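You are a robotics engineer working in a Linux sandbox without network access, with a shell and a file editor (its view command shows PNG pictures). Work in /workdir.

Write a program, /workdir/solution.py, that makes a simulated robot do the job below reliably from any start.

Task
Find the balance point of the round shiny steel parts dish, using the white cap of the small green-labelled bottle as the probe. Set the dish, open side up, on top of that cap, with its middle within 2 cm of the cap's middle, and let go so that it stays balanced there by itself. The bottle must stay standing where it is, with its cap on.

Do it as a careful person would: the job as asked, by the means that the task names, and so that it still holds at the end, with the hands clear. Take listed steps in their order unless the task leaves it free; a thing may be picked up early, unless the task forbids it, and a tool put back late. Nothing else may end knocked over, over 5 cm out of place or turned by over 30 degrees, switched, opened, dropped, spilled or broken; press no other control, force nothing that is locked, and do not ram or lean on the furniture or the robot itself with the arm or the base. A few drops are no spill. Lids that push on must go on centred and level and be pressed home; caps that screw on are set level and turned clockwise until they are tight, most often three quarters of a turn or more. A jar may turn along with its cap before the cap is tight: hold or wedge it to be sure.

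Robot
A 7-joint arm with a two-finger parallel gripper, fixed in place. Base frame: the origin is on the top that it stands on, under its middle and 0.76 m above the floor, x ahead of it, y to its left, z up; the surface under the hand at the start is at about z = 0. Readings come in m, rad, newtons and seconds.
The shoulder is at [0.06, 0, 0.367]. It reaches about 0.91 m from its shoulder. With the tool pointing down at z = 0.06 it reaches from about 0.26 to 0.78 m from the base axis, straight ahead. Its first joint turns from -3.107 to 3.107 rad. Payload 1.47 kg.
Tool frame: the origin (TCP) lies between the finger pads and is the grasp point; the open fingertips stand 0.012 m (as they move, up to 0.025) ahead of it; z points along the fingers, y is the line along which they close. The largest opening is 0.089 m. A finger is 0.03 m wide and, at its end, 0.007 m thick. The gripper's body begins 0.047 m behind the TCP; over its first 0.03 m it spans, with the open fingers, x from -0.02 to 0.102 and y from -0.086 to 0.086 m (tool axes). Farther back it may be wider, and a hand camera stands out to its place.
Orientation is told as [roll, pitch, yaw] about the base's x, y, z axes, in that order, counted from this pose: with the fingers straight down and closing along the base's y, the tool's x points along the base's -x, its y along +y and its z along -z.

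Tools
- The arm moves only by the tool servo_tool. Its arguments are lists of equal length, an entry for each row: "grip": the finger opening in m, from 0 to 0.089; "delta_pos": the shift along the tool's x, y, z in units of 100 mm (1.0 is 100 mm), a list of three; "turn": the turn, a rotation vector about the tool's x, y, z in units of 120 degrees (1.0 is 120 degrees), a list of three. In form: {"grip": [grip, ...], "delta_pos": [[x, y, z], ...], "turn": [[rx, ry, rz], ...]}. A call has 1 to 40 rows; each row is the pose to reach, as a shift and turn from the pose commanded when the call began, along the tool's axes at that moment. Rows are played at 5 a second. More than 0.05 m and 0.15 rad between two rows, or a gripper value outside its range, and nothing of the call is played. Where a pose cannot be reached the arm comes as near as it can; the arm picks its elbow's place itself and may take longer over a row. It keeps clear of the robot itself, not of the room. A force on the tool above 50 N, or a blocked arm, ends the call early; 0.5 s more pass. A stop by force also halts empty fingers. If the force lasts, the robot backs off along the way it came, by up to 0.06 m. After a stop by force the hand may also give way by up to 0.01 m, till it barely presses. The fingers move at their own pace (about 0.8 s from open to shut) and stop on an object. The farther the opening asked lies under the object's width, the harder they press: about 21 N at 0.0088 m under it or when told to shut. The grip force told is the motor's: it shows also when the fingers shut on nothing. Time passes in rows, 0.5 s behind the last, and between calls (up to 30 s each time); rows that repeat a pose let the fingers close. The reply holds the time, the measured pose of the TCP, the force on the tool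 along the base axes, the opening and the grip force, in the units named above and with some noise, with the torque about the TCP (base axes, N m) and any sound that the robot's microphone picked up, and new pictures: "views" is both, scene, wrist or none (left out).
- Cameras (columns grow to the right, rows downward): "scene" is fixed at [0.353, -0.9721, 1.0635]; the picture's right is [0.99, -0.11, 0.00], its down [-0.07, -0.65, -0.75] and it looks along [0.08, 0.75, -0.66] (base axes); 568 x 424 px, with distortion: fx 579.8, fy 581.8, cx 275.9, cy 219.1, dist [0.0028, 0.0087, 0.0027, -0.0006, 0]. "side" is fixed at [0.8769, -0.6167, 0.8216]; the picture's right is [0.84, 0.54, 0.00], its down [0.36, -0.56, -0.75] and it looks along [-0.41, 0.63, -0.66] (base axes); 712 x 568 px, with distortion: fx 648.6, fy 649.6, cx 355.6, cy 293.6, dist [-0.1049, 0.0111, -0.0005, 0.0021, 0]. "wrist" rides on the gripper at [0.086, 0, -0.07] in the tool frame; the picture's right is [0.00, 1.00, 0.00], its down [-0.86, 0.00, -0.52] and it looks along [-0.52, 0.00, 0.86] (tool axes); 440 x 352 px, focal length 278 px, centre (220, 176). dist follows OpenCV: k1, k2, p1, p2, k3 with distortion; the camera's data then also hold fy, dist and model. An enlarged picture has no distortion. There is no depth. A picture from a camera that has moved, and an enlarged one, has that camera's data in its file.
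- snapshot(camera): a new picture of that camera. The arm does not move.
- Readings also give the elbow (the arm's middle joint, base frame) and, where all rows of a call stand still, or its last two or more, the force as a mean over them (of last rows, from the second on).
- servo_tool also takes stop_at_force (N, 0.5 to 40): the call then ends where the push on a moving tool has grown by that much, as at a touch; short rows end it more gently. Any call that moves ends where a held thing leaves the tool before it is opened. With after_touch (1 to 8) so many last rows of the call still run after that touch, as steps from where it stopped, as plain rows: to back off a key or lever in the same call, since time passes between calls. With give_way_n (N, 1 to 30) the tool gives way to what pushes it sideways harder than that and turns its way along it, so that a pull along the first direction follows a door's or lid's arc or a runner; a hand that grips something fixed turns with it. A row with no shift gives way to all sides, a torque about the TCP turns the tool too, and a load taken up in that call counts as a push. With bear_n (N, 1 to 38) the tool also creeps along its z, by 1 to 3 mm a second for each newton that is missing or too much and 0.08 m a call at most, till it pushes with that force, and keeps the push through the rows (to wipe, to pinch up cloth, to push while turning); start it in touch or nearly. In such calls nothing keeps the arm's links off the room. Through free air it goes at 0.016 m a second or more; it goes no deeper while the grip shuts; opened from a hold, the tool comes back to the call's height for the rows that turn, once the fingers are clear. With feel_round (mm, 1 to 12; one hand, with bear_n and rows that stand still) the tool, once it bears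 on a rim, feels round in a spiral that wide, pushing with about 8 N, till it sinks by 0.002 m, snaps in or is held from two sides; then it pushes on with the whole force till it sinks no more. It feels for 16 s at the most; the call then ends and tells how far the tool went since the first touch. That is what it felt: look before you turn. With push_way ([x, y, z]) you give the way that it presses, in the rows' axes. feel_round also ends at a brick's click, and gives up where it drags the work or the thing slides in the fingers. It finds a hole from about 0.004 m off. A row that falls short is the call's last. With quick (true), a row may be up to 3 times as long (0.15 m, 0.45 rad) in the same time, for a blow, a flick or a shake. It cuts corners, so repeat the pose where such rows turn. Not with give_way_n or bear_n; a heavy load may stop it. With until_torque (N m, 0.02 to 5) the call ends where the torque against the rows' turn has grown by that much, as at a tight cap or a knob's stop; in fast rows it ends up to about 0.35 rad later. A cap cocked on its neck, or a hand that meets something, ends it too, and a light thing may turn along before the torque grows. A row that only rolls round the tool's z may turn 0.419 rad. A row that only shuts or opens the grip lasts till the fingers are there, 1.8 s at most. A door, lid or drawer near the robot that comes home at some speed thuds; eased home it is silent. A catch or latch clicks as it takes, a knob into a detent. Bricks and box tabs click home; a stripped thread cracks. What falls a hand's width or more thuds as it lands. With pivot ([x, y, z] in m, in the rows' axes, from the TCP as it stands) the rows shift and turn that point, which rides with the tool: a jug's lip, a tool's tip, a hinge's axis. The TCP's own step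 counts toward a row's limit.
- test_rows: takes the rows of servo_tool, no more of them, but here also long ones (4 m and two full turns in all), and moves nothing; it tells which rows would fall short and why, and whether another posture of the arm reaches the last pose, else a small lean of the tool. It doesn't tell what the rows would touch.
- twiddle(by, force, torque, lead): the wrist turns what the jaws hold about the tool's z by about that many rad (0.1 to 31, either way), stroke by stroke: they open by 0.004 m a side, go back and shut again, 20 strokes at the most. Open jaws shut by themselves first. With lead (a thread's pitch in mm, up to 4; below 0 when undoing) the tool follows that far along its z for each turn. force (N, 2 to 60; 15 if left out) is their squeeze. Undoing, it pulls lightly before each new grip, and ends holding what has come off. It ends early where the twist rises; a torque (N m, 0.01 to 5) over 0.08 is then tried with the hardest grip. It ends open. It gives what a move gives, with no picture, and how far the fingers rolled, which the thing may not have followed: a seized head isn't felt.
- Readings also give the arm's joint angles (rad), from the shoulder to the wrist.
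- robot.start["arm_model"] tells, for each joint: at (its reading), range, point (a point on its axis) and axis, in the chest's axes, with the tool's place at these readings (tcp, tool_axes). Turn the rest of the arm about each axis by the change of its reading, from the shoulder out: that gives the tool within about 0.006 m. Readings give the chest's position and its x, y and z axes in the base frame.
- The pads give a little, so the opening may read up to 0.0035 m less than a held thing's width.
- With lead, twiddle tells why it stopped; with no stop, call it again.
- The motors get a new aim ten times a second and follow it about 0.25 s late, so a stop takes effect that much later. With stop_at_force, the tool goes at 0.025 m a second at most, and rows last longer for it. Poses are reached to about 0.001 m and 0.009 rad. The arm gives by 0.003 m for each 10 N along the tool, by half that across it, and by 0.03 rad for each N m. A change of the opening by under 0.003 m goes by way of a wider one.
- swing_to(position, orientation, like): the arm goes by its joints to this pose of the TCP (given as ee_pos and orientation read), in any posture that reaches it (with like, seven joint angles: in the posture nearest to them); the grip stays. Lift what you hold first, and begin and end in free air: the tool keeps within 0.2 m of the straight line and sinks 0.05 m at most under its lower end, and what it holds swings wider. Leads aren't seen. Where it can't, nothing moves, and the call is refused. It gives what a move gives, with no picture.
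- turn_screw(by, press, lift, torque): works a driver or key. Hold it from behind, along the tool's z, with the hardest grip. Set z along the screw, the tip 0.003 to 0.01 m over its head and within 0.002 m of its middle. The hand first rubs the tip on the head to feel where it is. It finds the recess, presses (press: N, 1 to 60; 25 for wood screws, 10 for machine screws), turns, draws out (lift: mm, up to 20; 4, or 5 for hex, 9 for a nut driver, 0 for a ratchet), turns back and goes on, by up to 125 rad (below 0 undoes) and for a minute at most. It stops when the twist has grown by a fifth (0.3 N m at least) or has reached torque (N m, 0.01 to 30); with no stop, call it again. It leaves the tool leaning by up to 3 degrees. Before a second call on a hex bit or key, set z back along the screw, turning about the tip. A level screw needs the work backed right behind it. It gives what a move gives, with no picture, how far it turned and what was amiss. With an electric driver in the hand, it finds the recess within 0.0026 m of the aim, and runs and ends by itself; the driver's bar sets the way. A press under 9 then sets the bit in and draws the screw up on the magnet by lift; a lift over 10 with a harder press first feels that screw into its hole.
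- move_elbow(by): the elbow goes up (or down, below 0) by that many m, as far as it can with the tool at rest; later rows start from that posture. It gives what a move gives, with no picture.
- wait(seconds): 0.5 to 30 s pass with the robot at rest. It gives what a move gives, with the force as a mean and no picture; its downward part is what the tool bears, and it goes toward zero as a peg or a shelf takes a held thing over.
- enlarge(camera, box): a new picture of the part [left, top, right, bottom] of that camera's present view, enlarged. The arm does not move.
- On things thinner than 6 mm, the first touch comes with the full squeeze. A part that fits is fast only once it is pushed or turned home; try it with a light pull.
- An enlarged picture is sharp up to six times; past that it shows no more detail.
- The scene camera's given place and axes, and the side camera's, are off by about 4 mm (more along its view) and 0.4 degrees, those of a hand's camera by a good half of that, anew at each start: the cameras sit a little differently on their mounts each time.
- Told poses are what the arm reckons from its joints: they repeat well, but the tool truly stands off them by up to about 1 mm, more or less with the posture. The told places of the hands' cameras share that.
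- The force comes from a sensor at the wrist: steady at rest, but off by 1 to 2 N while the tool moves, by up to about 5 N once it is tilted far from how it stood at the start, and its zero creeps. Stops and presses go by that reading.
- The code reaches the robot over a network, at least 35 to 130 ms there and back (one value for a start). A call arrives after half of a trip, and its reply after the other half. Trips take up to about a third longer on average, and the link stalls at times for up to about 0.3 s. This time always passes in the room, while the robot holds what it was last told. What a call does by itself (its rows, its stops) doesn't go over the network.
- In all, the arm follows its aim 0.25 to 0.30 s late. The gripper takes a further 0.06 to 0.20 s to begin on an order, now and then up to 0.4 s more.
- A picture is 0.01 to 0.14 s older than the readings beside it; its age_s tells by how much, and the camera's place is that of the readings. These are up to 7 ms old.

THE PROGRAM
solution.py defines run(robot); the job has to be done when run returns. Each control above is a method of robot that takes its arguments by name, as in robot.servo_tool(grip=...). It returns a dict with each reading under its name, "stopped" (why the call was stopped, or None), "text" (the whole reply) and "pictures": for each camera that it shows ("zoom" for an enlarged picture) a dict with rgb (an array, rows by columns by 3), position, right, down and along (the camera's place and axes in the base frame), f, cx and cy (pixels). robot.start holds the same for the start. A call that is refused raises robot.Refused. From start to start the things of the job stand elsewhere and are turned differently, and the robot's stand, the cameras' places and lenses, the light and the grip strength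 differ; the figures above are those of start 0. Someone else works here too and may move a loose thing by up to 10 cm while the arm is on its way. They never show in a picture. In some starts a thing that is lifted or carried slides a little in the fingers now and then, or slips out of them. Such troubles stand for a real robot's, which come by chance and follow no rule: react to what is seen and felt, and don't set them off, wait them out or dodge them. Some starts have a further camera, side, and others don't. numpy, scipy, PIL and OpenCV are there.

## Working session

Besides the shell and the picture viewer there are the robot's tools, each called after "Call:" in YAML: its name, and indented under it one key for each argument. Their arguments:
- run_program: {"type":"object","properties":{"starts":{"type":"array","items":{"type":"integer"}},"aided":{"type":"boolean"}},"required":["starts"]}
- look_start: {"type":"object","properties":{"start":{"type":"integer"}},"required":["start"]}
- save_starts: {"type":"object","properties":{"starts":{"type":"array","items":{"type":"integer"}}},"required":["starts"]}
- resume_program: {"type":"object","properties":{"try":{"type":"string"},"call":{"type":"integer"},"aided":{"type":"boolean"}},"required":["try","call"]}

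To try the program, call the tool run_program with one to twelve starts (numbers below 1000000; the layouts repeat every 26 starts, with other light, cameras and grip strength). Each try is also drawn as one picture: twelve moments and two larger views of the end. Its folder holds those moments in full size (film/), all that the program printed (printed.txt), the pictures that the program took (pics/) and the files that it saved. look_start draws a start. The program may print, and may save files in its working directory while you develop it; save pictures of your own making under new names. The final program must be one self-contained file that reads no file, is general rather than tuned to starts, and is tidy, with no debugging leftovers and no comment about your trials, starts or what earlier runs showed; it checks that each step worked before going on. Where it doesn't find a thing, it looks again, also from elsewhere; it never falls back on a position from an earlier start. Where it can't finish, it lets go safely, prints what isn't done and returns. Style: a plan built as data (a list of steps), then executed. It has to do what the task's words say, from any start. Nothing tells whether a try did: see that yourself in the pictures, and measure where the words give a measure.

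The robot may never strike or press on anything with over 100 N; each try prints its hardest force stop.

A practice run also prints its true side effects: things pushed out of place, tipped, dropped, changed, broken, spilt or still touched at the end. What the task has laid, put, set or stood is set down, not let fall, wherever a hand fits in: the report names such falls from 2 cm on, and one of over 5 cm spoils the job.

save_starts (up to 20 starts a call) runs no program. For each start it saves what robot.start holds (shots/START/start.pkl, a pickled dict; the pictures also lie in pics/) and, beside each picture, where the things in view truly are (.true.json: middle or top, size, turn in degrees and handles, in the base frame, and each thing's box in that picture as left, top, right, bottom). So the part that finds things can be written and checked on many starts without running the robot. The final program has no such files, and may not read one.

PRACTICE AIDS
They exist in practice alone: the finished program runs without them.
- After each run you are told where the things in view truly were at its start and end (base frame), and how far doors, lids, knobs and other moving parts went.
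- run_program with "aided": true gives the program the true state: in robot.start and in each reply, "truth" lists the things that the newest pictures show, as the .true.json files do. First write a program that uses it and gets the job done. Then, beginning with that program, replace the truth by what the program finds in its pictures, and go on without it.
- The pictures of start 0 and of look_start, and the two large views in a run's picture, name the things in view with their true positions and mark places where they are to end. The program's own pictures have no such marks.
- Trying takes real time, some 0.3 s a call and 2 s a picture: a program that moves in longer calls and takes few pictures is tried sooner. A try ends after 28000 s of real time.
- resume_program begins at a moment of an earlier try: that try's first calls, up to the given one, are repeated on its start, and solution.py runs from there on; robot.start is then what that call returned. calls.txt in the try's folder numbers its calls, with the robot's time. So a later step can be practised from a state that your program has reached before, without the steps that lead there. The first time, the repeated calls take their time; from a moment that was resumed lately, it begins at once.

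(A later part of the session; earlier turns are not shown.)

```bash
cd /workdir && ls && ls runs dev && wc solution.py && cat solution.py
```

```text
dev
pics
runs
shots
solution.py
start0
summ.py
dev:
base.py
common.py
lg.py
ov.py
sheet.py
t_cal.py
t_fit.py
t_search.py
v1.py
vision.py

runs:
003_start0
004_start24
005_start24
006_start1
006_start12
006_start14
006_start18
006_start19
006_start2
006_start20
006_start22
006_start3
006_start5
006_start6
006_start7
007_start14
007_start2
007_start20
007_start3
  781  4013 34880 solution.py
"""Balances the steel parts dish on the cap of the green-labelled bottle.

The dish is pinched by its wall, centred over the cap by sight and lowered by feel. The grip is
then eased so that the cap alone bears it: if it tips it is caught and shifted, if it stays level
the hand leaves. PLAN, at the end of the file, lists the steps.
"""
import itertools
from dataclasses import dataclass
from typing import Callable

import cv2
import numpy as np
from scipy import ndimage
from scipy.spatial.transform import Rotation

UP = np.array([0.0, 0.0, 1.0])
TOOL_DOWN = np.diag([-1.0, 1.0, -1.0])

# The things' shapes, as rings: (radius, height over the foot) in metres.
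DISH_RIM = (0.0745, 0.042)
DISH_FLOOR = (0.0625, 0.0145)
DISH_BELLY = (0.066, 0.012)
CAP_TOP = (0.0137, 0.122)
CAP_SKIRT = (0.0137, 0.106)
LABEL_TOP = (0.0227, 0.086)
LABEL_FOOT = (0.0227, 0.011)

# The pinch: where the TCP sits on the dish's wall, and how far that wall leans outward (rad).
PINCH = (0.0715, 0.040)
WALL_LEAN = 0.35
REACHING_LEAN = 0.65

# Finger openings (m).
ASTRIDE, EASED, SHUT = 0.035, 0.013, 0.0
WALL_WIDTHS = (0.0015, 0.011)

TRAVEL_HEIGHT = 0.20
BACK_OUT = 0.06
GOAL_RADIUS = 0.02
SEEN = 0.5
MAX_SETBACKS = 14

LOOKOUTS = [(0.44, 0.14, 0.44), (0.62, 0.14, 0.42), (0.44, -0.02, 0.44), (0.56, 0.28, 0.40)]
ELBOW_UP = [0.35, -0.4, 0.0, 2.0, 0.0, 1.2, -1.3]
SHOULDER = np.array([0.06, 0.0, 0.367])
WRIST = (0.0, 0.0, -0.29)
EASY_REACH = 0.45

# Turns of the hand round the dish, from the side that faces the robot. Negative ones bring it to
# the bench's open side.
PICK_TURNS = (0.0, -0.45, -0.9, -1.35, -1.8, -2.25, -2.7, 0.45, 0.9)
PLACE_TURNS = (0.0, -0.45, -0.9, -1.35, -1.8)

# Points that span the fingers, the gripper's body and its camera, in the tool frame.
HAND_POINTS = np.array(
    list(itertools.product((-0.015, 0.015), (-0.03, 0.0, 0.03), (0.02, -0.02)))
    + list(itertools.product((-0.04, 0.0, 0.04), np.linspace(-0.07, 0.07, 5), (-0.047, -0.09, -0.14)))
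    + list(itertools.product((0.075, 0.11), (-0.03, 0.0, 0.03), (-0.047, -0.09, -0.14))))


# ------------------------------------------------------------------------------------- geometry

def unit(v):
    return v / np.linalg.norm(v, axis=-1, keepdims=True)


def about(axis, angle):
    return Rotation.from_euler(axis, angle).as_matrix()


def ramp(value, low, high):
    return np.clip((value - low) / (high - low), 0.0, 1.0)


def tipping(axis):
    """The least turn that takes the vertical to this axis."""
    hinge = np.cross(UP, axis)
    sine = np.linalg.norm(hinge)
    return Rotation.from_rotvec(hinge * np.arctan2(sine, axis[2]) / max(sine, 1e-9)).as_matrix()


@dataclass
class Pose:
    """A frame. A thing's frame lies in the middle of its foot, with z along its axis."""
    at: np.ndarray
    axes: np.ndarray

    @staticmethod
    def upright(at):
        return Pose(np.array(at, float), np.eye(3))

    def place(self, points):
        return np.asarray(points) @ self.axes.T + self.at

    def local(self, points):
        return (np.asarray(points) - self.at) @ self.axes

    def __matmul__(self, other):
        return Pose(self.place(other.at), self.axes @ other.axes)

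    def inverse(self):
        return Pose(-self.at @ self.axes, self.axes.T)

    def shifted(self, by):
        return Pose(self.at + by, self.axes)

    def backed(self, by):
        return self.shifted(-by * self.axes[:, 2])

    def raised_to(self, height):
        return self.shifted(max(0.0, height - self.at[2]) * UP)

    def apart(self, other):
        """The level distance to another frame."""
        return float(np.linalg.norm((self.at - other.at)[:2]))

    @property
    def tilt(self):
        return float(np.arccos(np.clip(self.axes[2, 2], -1.0, 1.0)))

    @property
    def bearing(self):
        return float(np.arctan2(self.at[1], self.at[0]))


def pinch_axes(heading, lean=WALL_LEAN):
    """The tool's axes on the wall of a level dish that lies in this direction from the hand."""
    return about("z", heading) @ about("y", -lean) @ about("z", -np.pi / 2) @ TOOL_DOWN


def pinch_pose(dish, heading, lean=WALL_LEAN):
    on_wall = Pose(about("z", heading) @ [-PINCH[0], 0.0, PINCH[1]], pinch_axes(heading, lean))
    return Pose(dish.at, tipping(dish.axes[:, 2])) @ on_wall


def hand_gap(tool, bottle):
    """The level gap between the bottle and those parts of the hand that are low enough to hit it."""
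    points = np.concatenate([tool.backed(by).place(HAND_POINTS) for by in (0, BACK_OUT / 2, BACK_OUT)])
    low = points[points[:, 2] < CAP_TOP[1] + 0.015]
    return np.linalg.norm((low - bottle.at)[:, :2], axis=1).min(initial=1.0) - LABEL_TOP[0]


def awkwardness(tool):
    """How far the arm is from half stretched."""
    return abs(np.linalg.norm(tool.place(WRIST) - SHOULDER) - EASY_REACH)


# --------------------------------------------------------------------------------------- vision

def ring(shape, count):
    """Points on a ring and the ring's direction at each, in the thing's own frame."""
    angle = np.linspace(0.0, 2 * np.pi, count, endpoint=False)
    cos, sin = np.cos(angle), np.sin(angle)
    return (np.c_[shape[0] * cos, shape[0] * sin, np.full(count, shape[1])],
            np.c_[-sin, cos, np.zeros(count)])


def behind(shape, eye, points):
    """Which points the eye sees through the disc that a ring bounds."""
    share = (shape[1] - eye[2]) / (points[:, 2] - eye[2])
    crossing = eye[:2] + share[:, None] * (points[:, :2] - eye[:2])
    return (share > 0) & (share < 0.999) & (np.linalg.norm(crossing, axis=1) < shape[0])


def dish_outline(eye):
    """The rim, and as much of the floor's edge as shows through the opening."""
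    rim, rim_way = ring(DISH_RIM, 90)
    floor, floor_way = ring(DISH_FLOOR, 72)
    shows = behind((DISH_RIM[0] - 0.003, DISH_RIM[1]), eye, floor)
    return np.r_[rim, floor[shows]], np.r_[rim_way, floor_way[shows]]


def bottle_outline(eye):
    """The cap's edge, the label's borders and the body's two sides, as far as they show."""
    parts = [ring(CAP_TOP, 48), ring(LABEL_TOP, 40)]
    foot, foot_way = ring(LABEL_FOOT, 40)
    facing = np.sum((eye[:2] - foot[:, :2]) * foot[:, :2], axis=1) > 0
    parts.append((foot[facing], foot_way[facing]))
    radius, distance = LABEL_TOP[0], np.linalg.norm(eye[:2])
    if distance > 1.2 * radius:
        heights = np.linspace(LABEL_FOOT[1], LABEL_TOP[1], 16)
        for side in (-1, 1):
            angle = np.arctan2(eye[1], eye[0]) + side * np.arccos(radius / distance)
            edge = np.tile([radius * np.cos(angle), radius * np.sin(angle)], (len(heights), 1))
            parts.append((np.c_[edge, heights], np.tile(UP, (len(heights), 1))))
    points, ways = (np.concatenate(part) for part in zip(*parts))
    hidden = behind(CAP_TOP, eye, points) | behind(CAP_SKIRT, eye, points)
    return points[~hidden], ways[~hidden]


class View:
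    """One picture with its camera, and a mask of the pixels that nothing known covers."""

    def __init__(self, picture):
        self.rgb = np.asarray(picture["rgb"], np.float32)
        self.eye = np.asarray(picture["position"], float)
        self.axes = np.array([picture[name] for name in ("right", "down", "along")], float)
        self.focal = np.array([picture["f"], picture.get("fy", picture["f"])])
        self.centre = np.array([picture["cx"], picture["cy"]])
        self.dist = np.asarray(picture.get("dist", np.zeros(5)), float)
        self.free = np.ones(self.rgb.shape[:2], np.float32)

        # Edge direction, as a doubled angle, times a strength that levels off at one.
        tone = cv2.GaussianBlur(np.log(self.rgb + 25.0), (0, 0), 0.8)
        dx, dy = (cv2.Sobel(tone, cv2.CV_32F, i, 1 - i, scale=1 / 8) for i in (1, 0))
        xx, yy, xy = (np.sum(a * b, axis=2) for a, b in ((dx, dx), (dy, dy), (dx, dy)))
        self.edges = {0: np.dstack([xx - yy, 2 * xy]) / (xx + yy + 0.05 ** 2)[..., None]}

        # Maps from 0 to 1: plain grey, white, and the label's green or its orange panel.
        red, green, blue = np.log(cv2.GaussianBlur(self.rgb, (0, 0), 0.7) + 8.0).transpose(2, 0, 1)
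        self.grey = ramp(np.maximum(abs(red - green), abs(blue - green)), 0.32, 0.2)
        self.white = self.grey * ramp(np.exp(green), 70.0, 110.0)
        self.label = np.maximum(ramp(green - red, 0.2, 0.45) * ramp(green - blue, -0.25, -0.05),
                                ramp(red - green, 0.2, 0.45) * ramp(red - blue, 0.0, 0.25))

    def project(self, points):
        local = (points - self.eye) @ self.axes.T
        flat = local[..., :2] / np.maximum(local[..., 2:], 1e-3)
        if self.dist.any():
            k1, k2, p1, p2, k3 = self.dist
            x, y = flat[..., 0], flat[..., 1]
            r2 = np.minimum(x * x + y * y, 1.5)
            gain = 1 + r2 * (k1 + r2 * (k2 + r2 * k3))
            flat = np.stack([x * gain + 2 * p1 * x * y + p2 * (r2 + 2 * x * x),
                             y * gain + p1 * (r2 + 2 * y * y) + 2 * p2 * x * y], axis=-1)
        return np.clip(flat * self.focal + self.centre - 0.5, -3e4, 3e4)

    def cover(self, points):
        """Masks the convex body that these points span, with a margin."""
        hull = cv2.convexHull(np.round(self.project(points)).astype(np.int32))
        cv2.fillConvexPoly(self.free, hull, 0.0)
        cv2.polylines(self.free, [hull], True, 0.0, 9)

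    def cover_fingers(self, tool, opening):
        sections = ((0.025, 0.008), (-0.010, 0.020), (-0.030, 0.040))
        for side in (-1, 1):
            self.cover(tool.place([(x, side * (opening / 2 + y), z) for x in (-0.016, 0.016)
                                   for z, thickness in sections for y in (0.0, thickness)]))

    def cover_dish(self, dish):
        self.cover(dish.place(np.r_[ring(DISH_RIM, 48)[0], ring(DISH_BELLY, 48)[0]]))

    @staticmethod
    def sample(image, pixels):
        """The image's values at pixels given as (candidates, points, 2); zero outside it."""
        pixels = pixels.astype(np.float32)
        return np.concatenate([cv2.remap(image, pixels[i:i + 30000], None, cv2.INTER_LINEAR)
                               for i in range(0, len(pixels), 30000)])

    def share(self, image, points, least=1.0):
        """A map's mean over each candidate's free points, counting at least that share of all."""
        pixels = self.project(points)
        free = self.sample(self.free, pixels)
        return (np.sum(self.sample(image, pixels) * free, axis=1)
                / np.maximum(free.sum(axis=1), least * free.shape[1]))

    def support(self, points, ways, blur, least):
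        """How well the picture's edges run along each candidate outline, up to about 0.8."""
        if blur not in self.edges:
            self.edges[blur] = cv2.GaussianBlur(self.edges[0], (0, 0), blur)
        pixels = self.project(points)
        du, dv = np.moveaxis(self.project(points + 1e-3 * ways) - pixels, -1, 0)
        edge = self.sample(self.edges[blur], pixels)
        along = edge[..., 0] * (dv * dv - du * du) - edge[..., 1] * 2 * du * dv
        free = self.sample(self.free, pixels)
        return (np.sum(along / (du * du + dv * dv + 1e-12) * free, axis=1)
                / np.maximum(free.sum(axis=1), least * free.shape[1]))


def fit(view, outline, guess, spread, pivot, least, random):
    """Moves a pose until its outline lies on the picture's edges; gives (support, pose).

    spread says how far off the guess may be: along the base's axes, then about them at the pivot.
    """
    pose, scatter, count = guess, np.diag(spread), 900
    for blur in (5.0, 2.5, 1.2):
        points, ways = outline(pose.local(view.eye))
        for _ in range(3):
            moves = random.standard_normal((count, 6)) @ scatter
            moves[0] = 0.0
            turns = Rotation.from_rotvec(moves[:, 3:]).as_matrix().transpose(0, 2, 1)
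            tried = (pose.place(points) - pivot) @ turns + (pivot + moves[:, :3])[:, None]
            scores = view.support(tried, ways @ pose.axes.T @ turns, blur, least)
            best = np.argsort(-scores)[:count // 25]
            shift, turn = moves[best[0], :3], turns[best[0]].T
            pose = Pose(turn @ (pose.at - pivot) + pivot + shift, turn @ pose.axes)
            pivot = pivot + shift
            values, vectors = np.linalg.eigh(np.cov(moves[best].T) + np.diag(spread / 40) ** 2)
            scatter, count = 1.2 * (vectors * np.sqrt(np.maximum(values, 0.0))).T, 300
    return float(scores[best[0]]), pose


def best_fit(view, outline, guess, spread, pivot=None, least=0.35):
    """The best of several fits that search ever wider; gives (support, pose)."""
    random = np.random.default_rng(0)
    pivot = guess.at if pivot is None else pivot
    return max((fit(view, outline, guess, np.multiply(spread, scale), pivot, least, random)
                for scale in (0.4, 1.0, 1.0, 2.0)), key=lambda result: result[0])


def free_dish(view, guess, pivot=None):
    """The dish near a guess, at any height and tilt, or None."""
    support, dish = best_fit(view, dish_outline, guess, (0.004, 0.004, 0.004, 0.07, 0.07, 0), pivot)
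    return dish if support > SEEN else None


def resting_dish(view, guess):
    """The dish near a guess, flat on the bench or else propped up on something, or None."""
    flat = Pose.upright(guess.at * [1, 1, 0])
    support, dish = best_fit(view, dish_outline, flat, (0.008, 0.008, 0, 0, 0, 0))
    if support > 0.62:
        return dish
    loose_support, loose = best_fit(view, dish_outline, dish, (0.006, 0.006, 0.004, 0.1, 0.1, 0))
    if loose_support > max(support + 0.08, SEEN) and 0.05 < loose.tilt < 0.5 and loose.at[2] < 0.03:
        return loose
    return dish if support > SEEN else None


def label_points(eye, spots):
    """For bottles at these spots: points on the label where it faces the eye, and beside it."""
    front = unit((eye - spots) * [1, 1, 0] + 1e-9)
    frame = np.stack([front, np.cross(UP, front), np.broadcast_to(UP, front.shape)], axis=1)
    radius, heights = LABEL_TOP[0], np.linspace(LABEL_FOOT[1], LABEL_TOP[1], 7)[1:-1]
    on = [(radius * np.cos(a), radius * np.sin(a), z) for a in (-0.9, -0.3, 0.3, 0.9) for z in heights]
    beside = [(0.0, side * 1.5 * radius, z) for side in (-1, 1) for z in heights]
    shoulder = [(0.016, y, 0.094) for y in (-0.009, 0.0, 0.009)]
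    top = np.r_[ring((0.6 * CAP_TOP[0], CAP_TOP[1]), 6)[0], shoulder]
    return [spots[:, None] + np.array(part) @ frame for part in (on, beside, top)]


def standing_bottle(view, guess):
    """The bottle near a guess, or None."""
    support, bottle = best_fit(view, bottle_outline, guess, (0.008, 0.008, 0, 0, 0, 0), least=0.2)
< truncated lines 375-494 >
...orce, look=False):
        """Shifts in short even rows, stopping at a touch."""
        count = int(np.clip(np.ceil(np.linalg.norm(shift) / pitch), 1, 40))
        self.play([self.pose.shifted(shift * (i + 1) / count) for i in range(count)], look,
                  stop_at_force=force)

    def set_grip(self, opening, look=False):
        self.grip = opening
        self.play([self.pose] * 3, look)

    def support_force(self):
        """The upward force on the tool at rest."""
        self.note(self.robot.wait(seconds=0.5))
        return self.reading["mean force"][2]

    def view(self):
        """The wrist camera's picture from where the tool stands."""
        pictures = self.reading.get("pictures") or self.robot.snapshot(camera="wrist")["pictures"]
        view = View(pictures["wrist"])
        view.cover_fingers(self.pose, self.reading["grip_width"])
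        return view

    def holding(self, spot, heading):
        """The tool's pose that has the dish level at a spot, lying in this direction from it."""
        if self.held is None:
            return pinch_pose(Pose.upright(spot), heading)
        axes = pinch_axes(heading)
        axes = tipping(axes @ self.held.axes[:, 2]).T @ axes
        return Pose(spot - axes @ self.held.at, axes)


# ---------------------------------------------------------------------------------------- steps

class Job:
    """What is known of the scene, and the steps of the plan."""

    def __init__(self, robot):
        self.robot = robot
        self.hand = Hand(robot)
        self.cameras = [name for name in robot.start["pictures"] if name != "wrist"]
        self.lookouts = itertools.cycle(LOOKOUTS)
        self.fresh_lookout = False
        self.dish = None
        self.bottle = None
        self.pick_heading = 0.0
        self.place_heading = 0.0
        self.balance_shift = np.zeros(3)

    def over_cap(self, gap):
        spot = self.bottle.at + self.balance_shift + (CAP_TOP[1] + gap) * UP
        return self.hand.holding(spot, self.place_heading)

    def look_at_held(self):
        """Measures how the dish sits in the fingers; gives the view, with the dish masked."""
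        view, tool = self.hand.view(), self.hand.pose
        dish = free_dish(view, tool @ self.hand.held, tool.at)
        if dish is None:
            raise Setback("the dish does not sit in the fingers as it should", "get ready")
        self.hand.held = tool.inverse() @ dish
        view.cover_dish(dish)
        return view

    def look_at_resting(self):
        """Measures where the dish lies; gives how far that is from where it was thought to be."""
        view = self.hand.view()
        dish = resting_dish(view, self.dish)
        if dish is None:
            spot = best_spot([dish_evidence(view)], 0.1)
            dish = spot and resting_dish(view, spot)
        if dish is None:
            raise Setback("the dish is not where it was seen", "survey")
        moved, self.dish = dish.apart(self.dish), dish
        return moved

    def off_centre(self):
        """Measures the held dish and the bottle under it; gives how far the dish is off its aim."""
        bottle = standing_bottle(self.look_at_held(), self.bottle)
        if bottle is None:
            raise Setback("the bottle is not under the dish", "survey")
        self.bottle = bottle
        return (self.hand.pose @ self.hand.held).apart(bottle.shifted(self.balance_shift))

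    def put_back(self):
        """Stands a held dish on the spot that it came from, and takes the hand away."""
        hand = self.hand
        if hand.held is not None:
            spot = self.dish.at * [1, 1, 0]
            low = hand.holding(spot + 0.03 * UP, self.pick_heading)
            if (hand.pose @ hand.held).apart(self.dish) > 0.03:
                hand.travel(low.raised_to(TRAVEL_HEIGHT))
            hand.feel_along((low.at[2] - hand.pose.at[2]) * UP, 0.005, 4.0)
            if not hand.reading["stopped"]:
                hand.feel_along(-0.04 * UP, 0.002, 3.0)
            hand.held = None
        self.withdraw()

    def get_ready(self):
        """Frees the hand and swings the arm, elbow up and wrist mid-range, to a lookout."""
        if self.hand.grip < ASTRIDE:
            self.put_back()
        self.hand.rise(0.38)
        turn = Rotation.from_matrix(pinch_axes(0.0) @ TOOL_DOWN).as_euler("xyz").tolist()
        lookout = Pose.upright(next(self.lookouts))
        self.hand.note(self.robot.swing_to(position=lookout.at.tolist(), orientation=turn,
                                           like=ELBOW_UP))
        if self.hand.pose.apart(lookout) > 0.02:
            raise Setback("the arm did not swing to its lookout", "get ready")
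        self.fresh_lookout = True

    def survey(self):
        """Finds the bottle, and the dish unless it is held, with all cameras."""
        hand, bottle_maps, dish_maps = self.hand, [], []
        hand.rise()
        for look in range(len(LOOKOUTS) + 1):
            if look or not (self.fresh_lookout or hand.held):
                hand.move(Pose(np.array(next(self.lookouts)), pinch_axes(0.0)), look=True)
            self.fresh_lookout = False
            views = [hand.view() if hand.held is None else self.look_at_held()]
            views += [View(self.robot.snapshot(camera=name)["pictures"][name]) for name in self.cameras]
            bottle_maps += [bottle_evidence(view) for view in views]
            dish_maps += [dish_evidence(view) for view in views if hand.held is None]
            bottle = best_spot(bottle_maps, 0.35)
            dish = self.dish if hand.held else best_spot(dish_maps, 0.35)
            if bottle and dish:
                self.bottle, self.dish = bottle, dish
                return
        raise Setback("no " + ("upright dish" if bottle else "standing bottle") + " was found", None)

    def measure_cap(self):
        """Picks the side from which the dish will be set on the cap, and looks closely from there."""
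        hand, top = self.hand, self.bottle.at + CAP_TOP[1] * UP
        headings = sorted((self.bottle.bearing + turn for turn in PLACE_TURNS),
                          key=lambda heading: awkwardness(hand.holding(top, heading)))
        for heading in headings:
            lookout = hand.holding(top + about("z", heading) @ [0.115, 0.03, 0.115], heading)
            if hand.reaches(lookout, hand.holding(top, heading)):
                break
        else:
            raise Setback("the cap is out of reach", "get ready")
        self.place_heading = heading
        hand.rise(lookout.at[2])
        hand.move(lookout, look=True)
        bottle = standing_bottle(hand.view() if hand.held is None else self.look_at_held(), self.bottle)
        if bottle is None:
            raise Setback("the bottle is not where it was seen", "survey")
        self.bottle = bottle

    def pick_side(self, lean):
        """The easiest heading at which the hand gets to the dish's wall clear of the bottle."""
        def cost(turn):
            return awkwardness(pinch_pose(self.dish, self.dish.bearing + turn, lean)) + 0.1 * (turn > 0)

        for turn in sorted(PICK_TURNS, key=cost):
            tool = pinch_pose(self.dish, self.dish.bearing + turn, lean)
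            hover = tool.backed(BACK_OUT)
            way = [hover.raised_to(TRAVEL_HEIGHT), hover, tool]
            if hand_gap(tool, self.bottle) > 0.012 and self.hand.reaches(*way):
                return self.dish.bearing + turn
        return None

    def aim(self):
        """Brings the open fingers over the dish's wall, until two looks agree on where it lies."""
        hand = self.hand
        hand.grip = ASTRIDE
        hand.travel(pinch_pose(self.dish, self.dish.bearing).backed(0.17).raised_to(0.22)
                    if self.dish.at[0] > 0.6 else hand.holding(self.dish.at + 0.2 * UP, -1.35), look=True)
        self.look_at_resting()
        heading = self.pick_side(WALL_LEAN)
        if heading is None:
            self.draw_nearer()
            raise Setback("the dish lay out of reach and was drawn nearer", "aim")
        self.pick_heading = heading
        hand.travel(pinch_pose(self.dish, heading).backed(BACK_OUT), look=True)
        if self.look_at_resting() > 0.012:
            raise Setback("the dish has been moved", "aim")
        hand.move(pinch_pose(self.dish, heading).backed(BACK_OUT - 0.015), look=True)
        if self.look_at_resting() > 0.005:
            raise Setback("the dish has been moved", "aim")

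    def draw_nearer(self):
        """Hooks a finger inside a far dish's wall and slides the dish toward the robot."""
        hand, heading = self.hand, self.pick_side(REACHING_LEAN)
        if heading is None:
            raise Setback("the dish is out of the hand's reach", None)
        tool = pinch_pose(self.dish, heading, REACHING_LEAN).shifted(0.006 * UP)
        pull = about("z", heading) @ [-0.07, 0.0, 0.0]
        hand.travel(tool.backed(BACK_OUT))
        hand.feel_along(tool.at - hand.pose.at, 0.005, 5.0)
        hand.feel_along(pull, 0.005, 10.0)
        hand.move(hand.pose.shifted(-0.2 * pull).backed(BACK_OUT), 0.015)
        self.dish = self.dish.shifted(0.8 * pull)

    def pinch(self):
        """Lowers the fingers astride the wall, sees that it is between them, and shuts them."""
        hand = self.hand
        tool = pinch_pose(self.dish, self.pick_heading)
        hand.feel_along(tool.at - hand.pose.at, 0.005, 5.0, look=True)
        dish = free_dish(hand.view(), self.dish)
        if dish is None or dish.apart(self.dish) > 0.01 or np.linalg.norm(hand.pose.at - tool.at) > 0.005:
            self.withdraw()
            raise Setback("the fingers did not come astride the dish's wall", "aim")
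        hand.set_grip(SHUT)
        if not hand.on_wall:
            self.withdraw()
            raise Setback("the fingers did not shut on the dish's wall", "aim")
        hand.held = hand.pose.inverse() @ self.dish

    def lift(self):
        """Lifts the dish off the bench, away from a bottle close by, and sees that it sits well."""
        hand = self.hand
        room = self.dish.apart(self.bottle) - DISH_RIM[0] - LABEL_TOP[0]
        aside = unit((self.dish.at - self.bottle.at) * [1, 1, 0]) * max(0.0, 0.02 - room)
        hand.move(hand.pose.shifted(0.03 * UP + aside), 0.012, look=True)
        self.look_at_held()
        dish = hand.pose @ hand.held
        rim_to_fingertips = 0.025 - hand.held.place(ring(DISH_RIM, 90)[0])[:, 2].min()
        if dish.at[2] < 0.015 or dish.tilt > 0.2 or rim_to_fingertips < 0.014:
            self.put_back()
            raise Setback("the hold on the dish is poor", "aim")

    def carry(self):
        self.hand.rise()
        self.hand.move(self.over_cap(0.038), look=True)

    def centre(self):
        """Levels the dish and brings it to just over the cap, measuring both in the same picture."""
        self.off_centre()
        for _ in range(4):
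            self.hand.move(self.over_cap(0.010), 0.015, look=True)
            if self.off_centre() < 0.004 and (self.hand.pose @ self.hand.held).tilt < 0.045:
                return
        raise Setback("the dish did not come to rest over the cap", "carry")

    def set_down(self):
        """Lowers the dish until the cap is felt to bear it."""
        hand = self.hand
        hanging, lowest = hand.support_force(), hand.pose.at[2] - 0.019
        hand.feel_along(-0.018 * UP, 0.001, 2.0)
        while hand.support_force() - hanging < 1.0:
            if hand.pose.at[2] < lowest:
                raise Setback("the cap was not felt under the dish", "survey")
            hand.play([hand.pose.shifted(-0.0007 * UP)])
        if self.off_centre() > 0.007 or (hand.pose @ hand.held).tilt > 0.09:
            hand.move(hand.pose.shifted(0.012 * UP), 0.006, look=True)
            raise Setback("the dish shifted on its way down", "centre")

    def try_balance(self):
        """Eases the grip, so that the dish is free to tip but can still be caught."""
        hand = self.hand
        held, hand.held = hand.held, None
        hand.set_grip(EASED, look=True)
        dish = free_dish(hand.view(), hand.pose @ held)
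        if dish is None or dish.tilt < 0.06:
            return
        hand.set_grip(SHUT)
        hand.held = held
        self.balance_shift -= 0.007 * unit(dish.axes[:, 2] * [1, 1, 0])
        self.balance_shift /= max(1.0, np.linalg.norm(self.balance_shift) / (0.75 * GOAL_RADIUS))
        hand.move(hand.pose.shifted(0.012 * UP), 0.006, look=True)
        raise Setback("the dish tipped on the cap and was caught", "centre")

    def withdraw(self):
        """Opens the fingers and draws them out along the wall."""
        self.hand.set_grip(ASTRIDE)
        self.hand.move(self.hand.pose.backed(BACK_OUT), 0.015)

    def confirm(self):
        """Stands clear, and sees that the dish stays level on the cap by itself."""
        hand = self.hand
        hand.move(hand.pose.shifted(0.06 * UP))
        hand.note(self.robot.wait(seconds=2.0))
        dish = free_dish(hand.view(), self.bottle.shifted(self.balance_shift + CAP_TOP[1] * UP))
        if (dish is None or dish.tilt > 0.09 or abs(dish.at[2] - CAP_TOP[1]) > 0.015
                or dish.apart(self.bottle) > GOAL_RADIUS):
            raise Setback("the dish is not on the cap", "survey")
        print(f"Done: the dish rests on the cap, {1000 * dish.apart(self.bottle):.0f} mm off its middle.")


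@dataclass
class Step:
    name: str
    action: Callable[[Job], None]
    only_empty_handed: bool = False


PLAN = [
    Step("get ready", Job.get_ready),
    Step("survey", Job.survey),
    Step("measure cap", Job.measure_cap),
    Step("aim", Job.aim, only_empty_handed=True),
    Step("pinch", Job.pinch, only_empty_handed=True),
    Step("lift", Job.lift),
    Step("carry", Job.carry),
    Step("centre", Job.centre),
    Step("set down", Job.set_down),
    Step("try balance", Job.try_balance),
    Step("withdraw", Job.withdraw),
    Step("confirm", Job.confirm),
]


def execute(plan, job):
    """Runs the steps in order, going back after setbacks; gives the steps that are left undone."""
    names = [step.name for step in plan]
    index = setbacks = 0
    while index < len(plan):
        step = plan[index]
        try:
            if not (step.only_empty_handed and job.hand.held):
                step.action(job)
            index += 1
        except (Setback, job.robot.Refused) as trouble:
            print(f"{step.name}: {trouble}")
            resume, setbacks = getattr(trouble, "resume", names[0]), setbacks + 1
            if resume is None or setbacks > MAX_SETBACKS:
                return names[index:]
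            index = names.index(resume)
    return []


def run(robot):
    job = Job(robot)
    undone = execute(PLAN, job)
    if undone:
        try:
            job.put_back()
        except (Setback, robot.Refused) as trouble:
            print(f"letting go: {trouble}")
        print("Not done: the dish is not balanced on the cap. Steps left: " + ", ".join(undone) + ".")
```

```bash
cd /workdir && sed -n 370,500p solution.py; cat runs/007_start20/printed.txt; cat runs/007_start20/calls.txt | cut -c1-200
```

```text
    """A step did not work out. The plan goes on from the named step; with none, it ends."""

    def __init__(self, reason, resume):
        super().__init__(reason)
        self.resume = resume


class Hand:
    """The tool's motions and readings. held is the dish's pose in the tool frame, if pinched."""

    def __init__(self, robot):
        self.robot = robot
        self.reading = robot.start
        self.grip = min(robot.start["grip_width"], 0.089)
        self.held = None

    @property
    def pose(self):
        turn = Rotation.from_euler("xyz", self.reading["orientation"]).as_matrix()
        return Pose(np.array(self.reading["ee_pos"], float), turn @ TOOL_DOWN)

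    @property
    def on_wall(self):
        return WALL_WIDTHS[0] < self.reading["grip_width"] < WALL_WIDTHS[1]

    def rows(self, poses):
        steps = [self.pose.inverse() @ pose for pose in poses]
        return {"grip": [self.grip] * len(steps),
                "delta_pos": [(step.at / 0.1).tolist() for step in steps],
                "turn": [(Rotation.from_matrix(step.axes).as_rotvec() / np.radians(120)).tolist()
                         for step in steps]}

    def path(self, start, goal, pace):
        """Poses that ease from start to goal, on a straight line for the TCP or the held dish."""
        pivot = np.zeros(3) if self.held is None else self.held.at
        turn = Rotation.from_matrix(start.axes.T @ goal.axes).as_rotvec()
        shift = goal.place(pivot) - start.place(pivot)
        count = int(np.ceil(1.5 * max(np.linalg.norm(shift) / pace, np.linalg.norm(turn) / 0.13, 0.1)))
        poses = []
        for time in np.arange(1, count + 1) / count:
            share = time * time * (3 - 2 * time)
            axes = start.axes @ Rotation.from_rotvec(share * turn).as_matrix()
            poses.append(Pose(start.place(pivot) + share * shift - axes @ pivot, axes))
        return poses

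    def reaches(self, *goals):
        poses = [self.pose, *goals]
        path = [pose for leg in zip(poses, goals) for pose in self.path(*leg, 0.05)]
        some = np.linspace(len(path) - 1, 0, min(len(path), 40)).round().astype(int)[::-1]
        return "fall short" not in self.robot.test_rows(**self.rows([path[i] for i in some]))["text"]

    def note(self, reading):
        self.reading = reading
        if self.held is not None and not self.on_wall:
            self.held = None
            raise Setback("the dish slipped out of the fingers", "withdraw")

    def play(self, poses, look=False, **options):
        if look:
            options["views"] = "wrist"
        self.note(self.robot.servo_tool(**self.rows(poses), **options))

    def move(self, goal, pace=0.035, look=False):
        poses = self.path(self.pose, goal, pace) + [goal]
        for first in range(0, len(poses), 40):
            self.play(poses[first:first + 40], look)
            if self.reading["stopped"]:
                break
        off = goal.inverse() @ self.pose
        if np.linalg.norm(off.at) > 0.012 or Rotation.from_matrix(off.axes).magnitude() > 0.06:
            raise Setback("the arm did not get to where it was sent", "get ready")

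    def rise(self, height=TRAVEL_HEIGHT):
        if self.pose.at[2] < height - 0.01:
            self.move(self.pose.raised_to(height), 0.03)

    def travel(self, goal, look=False):
        """Goes up, over and down to the goal."""
        self.rise()
        if goal.at[2] < TRAVEL_HEIGHT - 0.01:
            self.move(goal.raised_to(TRAVEL_HEIGHT))
        self.move(goal, look=look)

    def feel_along(self, shift, pitch, force, look=False):
        """Shifts in short even rows, stopping at a touch."""
        count = int(np.clip(np.ceil(np.linalg.norm(shift) / pitch), 1, 40))
        self.play([self.pose.shifted(shift * (i + 1) / count) for i in range(count)], look,
                  stop_at_force=force)

    def set_grip(self, opening, look=False):
        self.grip = opening
        self.play([self.pose] * 3, look)

    def support_force(self):
        """The upward force on the tool at rest."""
        self.note(self.robot.wait(seconds=0.5))
        return self.reading["mean force"][2]

    def view(self):
        """The wrist camera's picture from where the tool stands."""
        pictures = self.reading.get("pictures") or self.robot.snapshot(camera="wrist")["pictures"]
        view = View(pictures["wrist"])
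        view.cover_fingers(self.pose, self.reading["grip_width"])
        return view

    def holding(self, spot, heading):
        """The tool's pose that has the dish level at a spot, lying in this direction from it."""
        if self.held is None:
            return pinch_pose(Pose.upright(spot), heading)
        axes = pinch_axes(heading)
        axes = tipping(axes @ self.held.axes[:, 2]).T @ axes
        return Pose(spot - axes @ self.held.at, axes)


# ---------------------------------------------------------------------------------------- steps

class Job:
    """What is known of the scene, and the steps of the plan."""

    def __init__(self, robot):
        self.robot = robot
        self.hand = Hand(robot)
        self.cameras = [name for name in robot.start["pictures"] if name != "wrist"]
        self.lookouts = itertools.cycle(LOOKOUTS)
        self.fresh_lookout = False
        self.dish = None
        self.bottle = None
        self.pick_heading = 0.0
        self.place_heading = 0.0
        self.balance_shift = np.zeros(3)

carry: the dish slipped out of the fingers
confirm: the dish is not on the cap
Done: the dish rests on the cap, 6 mm off its middle.
1 1.4 s servo_tool
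2 5.9 s swing_to
3 6.0 s snapshot
4 6.2 s snapshot
5 6.3 s snapshot
6 7.4 s test_rows
7 10.9 s servo_tool
8 13.9 s servo_tool
9 14.2 s test_rows
10 18.3 s servo_tool
11 20.1 s servo_tool
12 21.4 s servo_tool
13 24.2 s servo_tool
14 26.3 s servo_tool
15 27.9 s servo_tool
16 30.2 s servo_tool
17 31.8 s servo_tool
18 33.9 s servo_tool
19 35.3 s servo_tool
20 38.0 s wait
21 38.1 s snapshot
22 42.4 s servo_tool
23 42.5 s snapshot
24 42.6 s snapshot
25 43.7 s test_rows
26 46.3 s servo_tool
27 49.4 s servo_tool
28 49.7 s test_rows
29 52.8 s servo_tool
30 54.6 s servo_tool
31 55.9 s servo_tool
32 58.7 s servo_tool
33 60.8 s servo_tool
34 62.4 s servo_tool
35 64.9 s servo_tool
36 67.1 s servo_tool
37 69.0 s servo_tool
38 70.6 s wait
39 75.1 s servo_tool
40 76.2 s wait
41 77.0 s servo_tool
42 78.1 s wait
43 78.3 s snapshot
44 80.3 s servo_tool
45 82.1 s servo_tool
46 84.4 s servo_tool
47 85.8 s servo_tool
48 88.4 s wait
49 88.5 s snapshot
```

View /workdir/runs/007_start20/film.png

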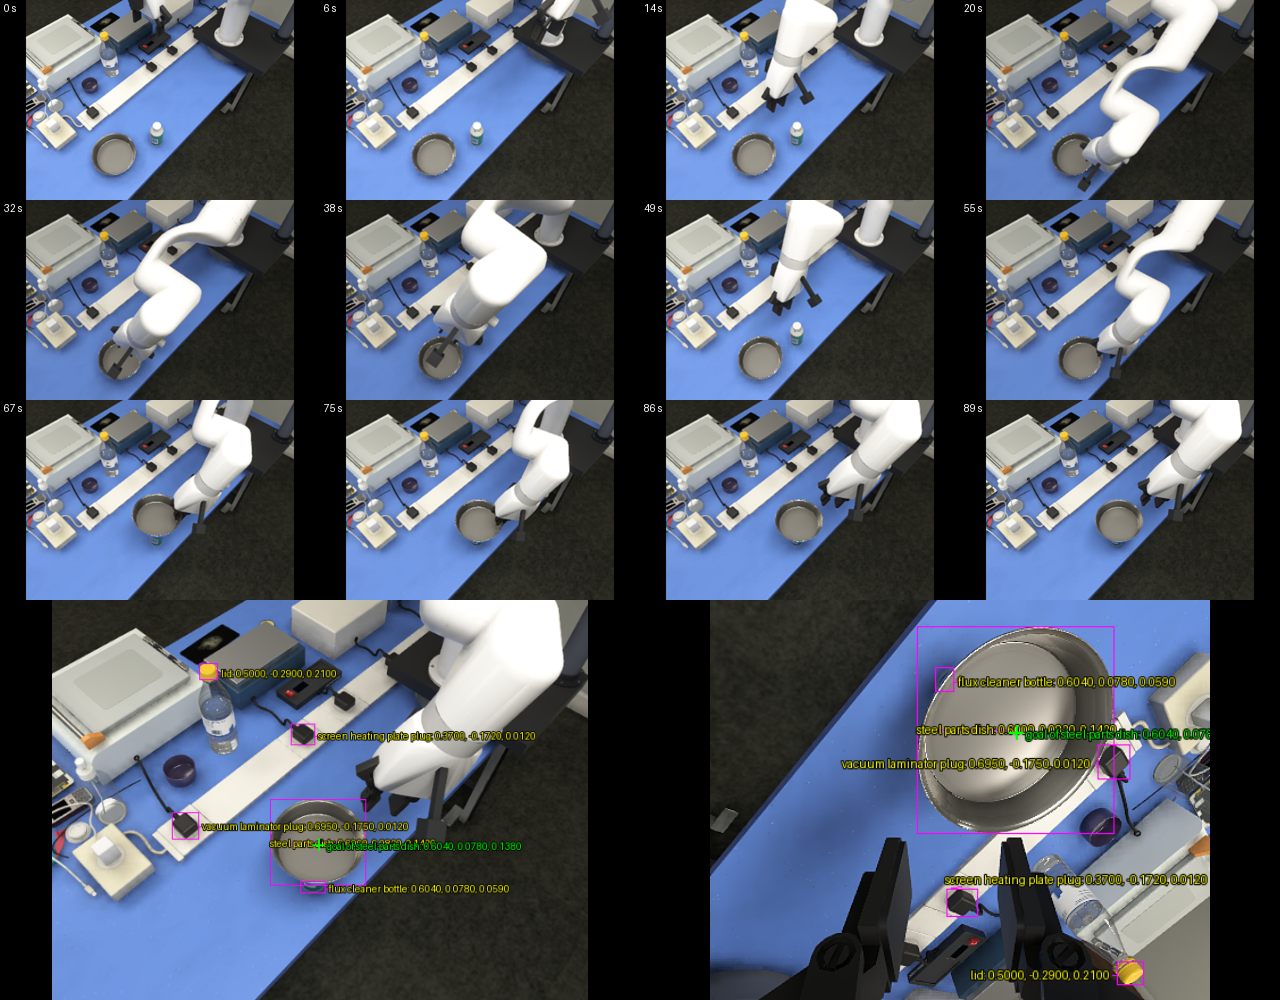

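```bash
cd /workdir && ls runs/007_start20 runs/007_start20/pics | head -80; sed -n 335,372p solution.py; cat dev/sheet.py; cat runs/007_start14/printed.txt runs/007_start2/printed.txt runs/007_start3/printed.txt
```

```text
runs/007_start20:
calls.txt
film
film.png
pics
printed.txt
solution.py

runs/007_start20/pics:
000_scene.json
000_scene.png
000_side.json
000_side.png
000_wrist.json
000_wrist.png
004_wrist.json
004_wrist.png
005_scene.json
005_scene.png
006_side.json
006_side.png
008_wrist.json
008_wrist.png
009_wrist.json
009_wrist.png
013_wrist.json
013_wrist.png
015_wrist.json
015_wrist.png
016_wrist.json
016_wrist.png
019_wrist.json
019_wrist.png
027_wrist.json
027_wrist.png
028_wrist.json
028_wrist.png
029_scene.json
029_scene.png
030_side.json
030_side.png
032_wrist.json
032_wrist.png
033_wrist.json
033_wrist.png
037_wrist.json
037_wrist.png
039_wrist.json
039_wrist.png
040_wrist.json
040_wrist.png
043_wrist.json
043_wrist.png
045_wrist.json
045_wrist.png
047_wrist.json
047_wrist.png
054_wrist.json
054_wrist.png
055_wrist.json
055_wrist.png
062_wrist.json
062_wrist.png
    coloured = view.share(view.label, on, 0.2)[0] > 0.15 or view.share(view.white, top)[0] > 0.8
    return bottle if support > 0.42 and coloured else None


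GRID = np.stack(np.meshgrid(np.arange(0.15, 1.05, 0.005), np.arange(-0.45, 0.45, 0.005), [0.0],
                            indexing="ij"), axis=-1)[:, :, 0]


def dish_evidence(view):
    """For each spot of the bench: how much it looks like the dish's rim round a grey inside."""
    spots = GRID.reshape(-1, 1, 3)
    rim, ways = ring(DISH_RIM, 36)
    pixels_per_metre = view.focal[0] * abs(view.axes[2, 2]) / max(view.eye[2] - DISH_RIM[1], 0.05)
    edge = view.support(spots + rim, ways, max(1.2, 0.0025 * pixels_per_metre), 0.7)
    grey = view.share(view.grey, spots + ring((0.7 * DISH_RIM[0], DISH_RIM[1]), 12)[0], 0.4)
    return (np.maximum(edge * grey / 0.7, 0.0) ** 4).reshape(GRID.shape[:2])


def bottle_evidence(view):
    """For each spot of the bench: how much it looks like a white top on a narrow label."""
    on, beside, top = label_points(view.eye, GRID.reshape(-1, 3))
    label = np.maximum(view.share(view.label, on) - view.share(view.label, beside), 0.0)
    return (label * view.share(view.white, top) ** 2).reshape(GRID.shape[:2])


def best_spot(maps, enough):
    """The spot that the views agree on, allowing for their mounting errors, or None."""
    total = sum(0.95 * ndimage.maximum_filter(m, 5) + 0.05 * m for m in maps)
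    index = np.unravel_index(np.argmax(total), total.shape)
    return Pose.upright(GRID[index]) if total[index] > enough else None


# --------------------------------------------------------------------------------------- motion

class Setback(Exception):
    """A step did not work out. The plan goes on from the named step; with none, it ends."""

    def __init__(self, reason, resume):
import sys,glob,os
from PIL import Image,ImageDraw
def sheet(files,out,cols=4,w=440,h=352):
    rows=(len(files)+cols-1)//cols
    W=Image.new('RGB',(cols*w,rows*h))
    for j,f in enumerate(files):
        im=Image.open(f).convert('RGB'); s=min(w/im.width,h/im.height); im=im.resize((int(im.width*s),int(im.height*s)),Image.LANCZOS)
        ImageDraw.Draw(im).text((3,3),'/'.join(f.split('/')[-3::2]),fill=(255,255,0))
        W.paste(im,((j%cols)*w,(j//cols)*h))
    W.save(out)
if __name__=='__main__':
    sheet(sys.argv[2:],sys.argv[1])
Done: the dish rests on the cap, 1 mm off its middle.
Done: the dish rests on the cap, 2 mm off its middle.
Done: the dish rests on the cap, 2 mm off its middle.
```

```bash
cd /workdir && P=runs/007_start20/pics; python3 dev/sheet.py /tmp/a.png $P/013_wrist.png $P/015_wrist.png $P/016_wrist.png $P/019_wrist.png $P/027_wrist.png $P/040_wrist.png $P/043_wrist.png $P/045_wrist.png $P/047_wrist.png $P/054_wrist.png $P/055_wrist.png $P/062_wrist.png
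```

```text
(no output)
```

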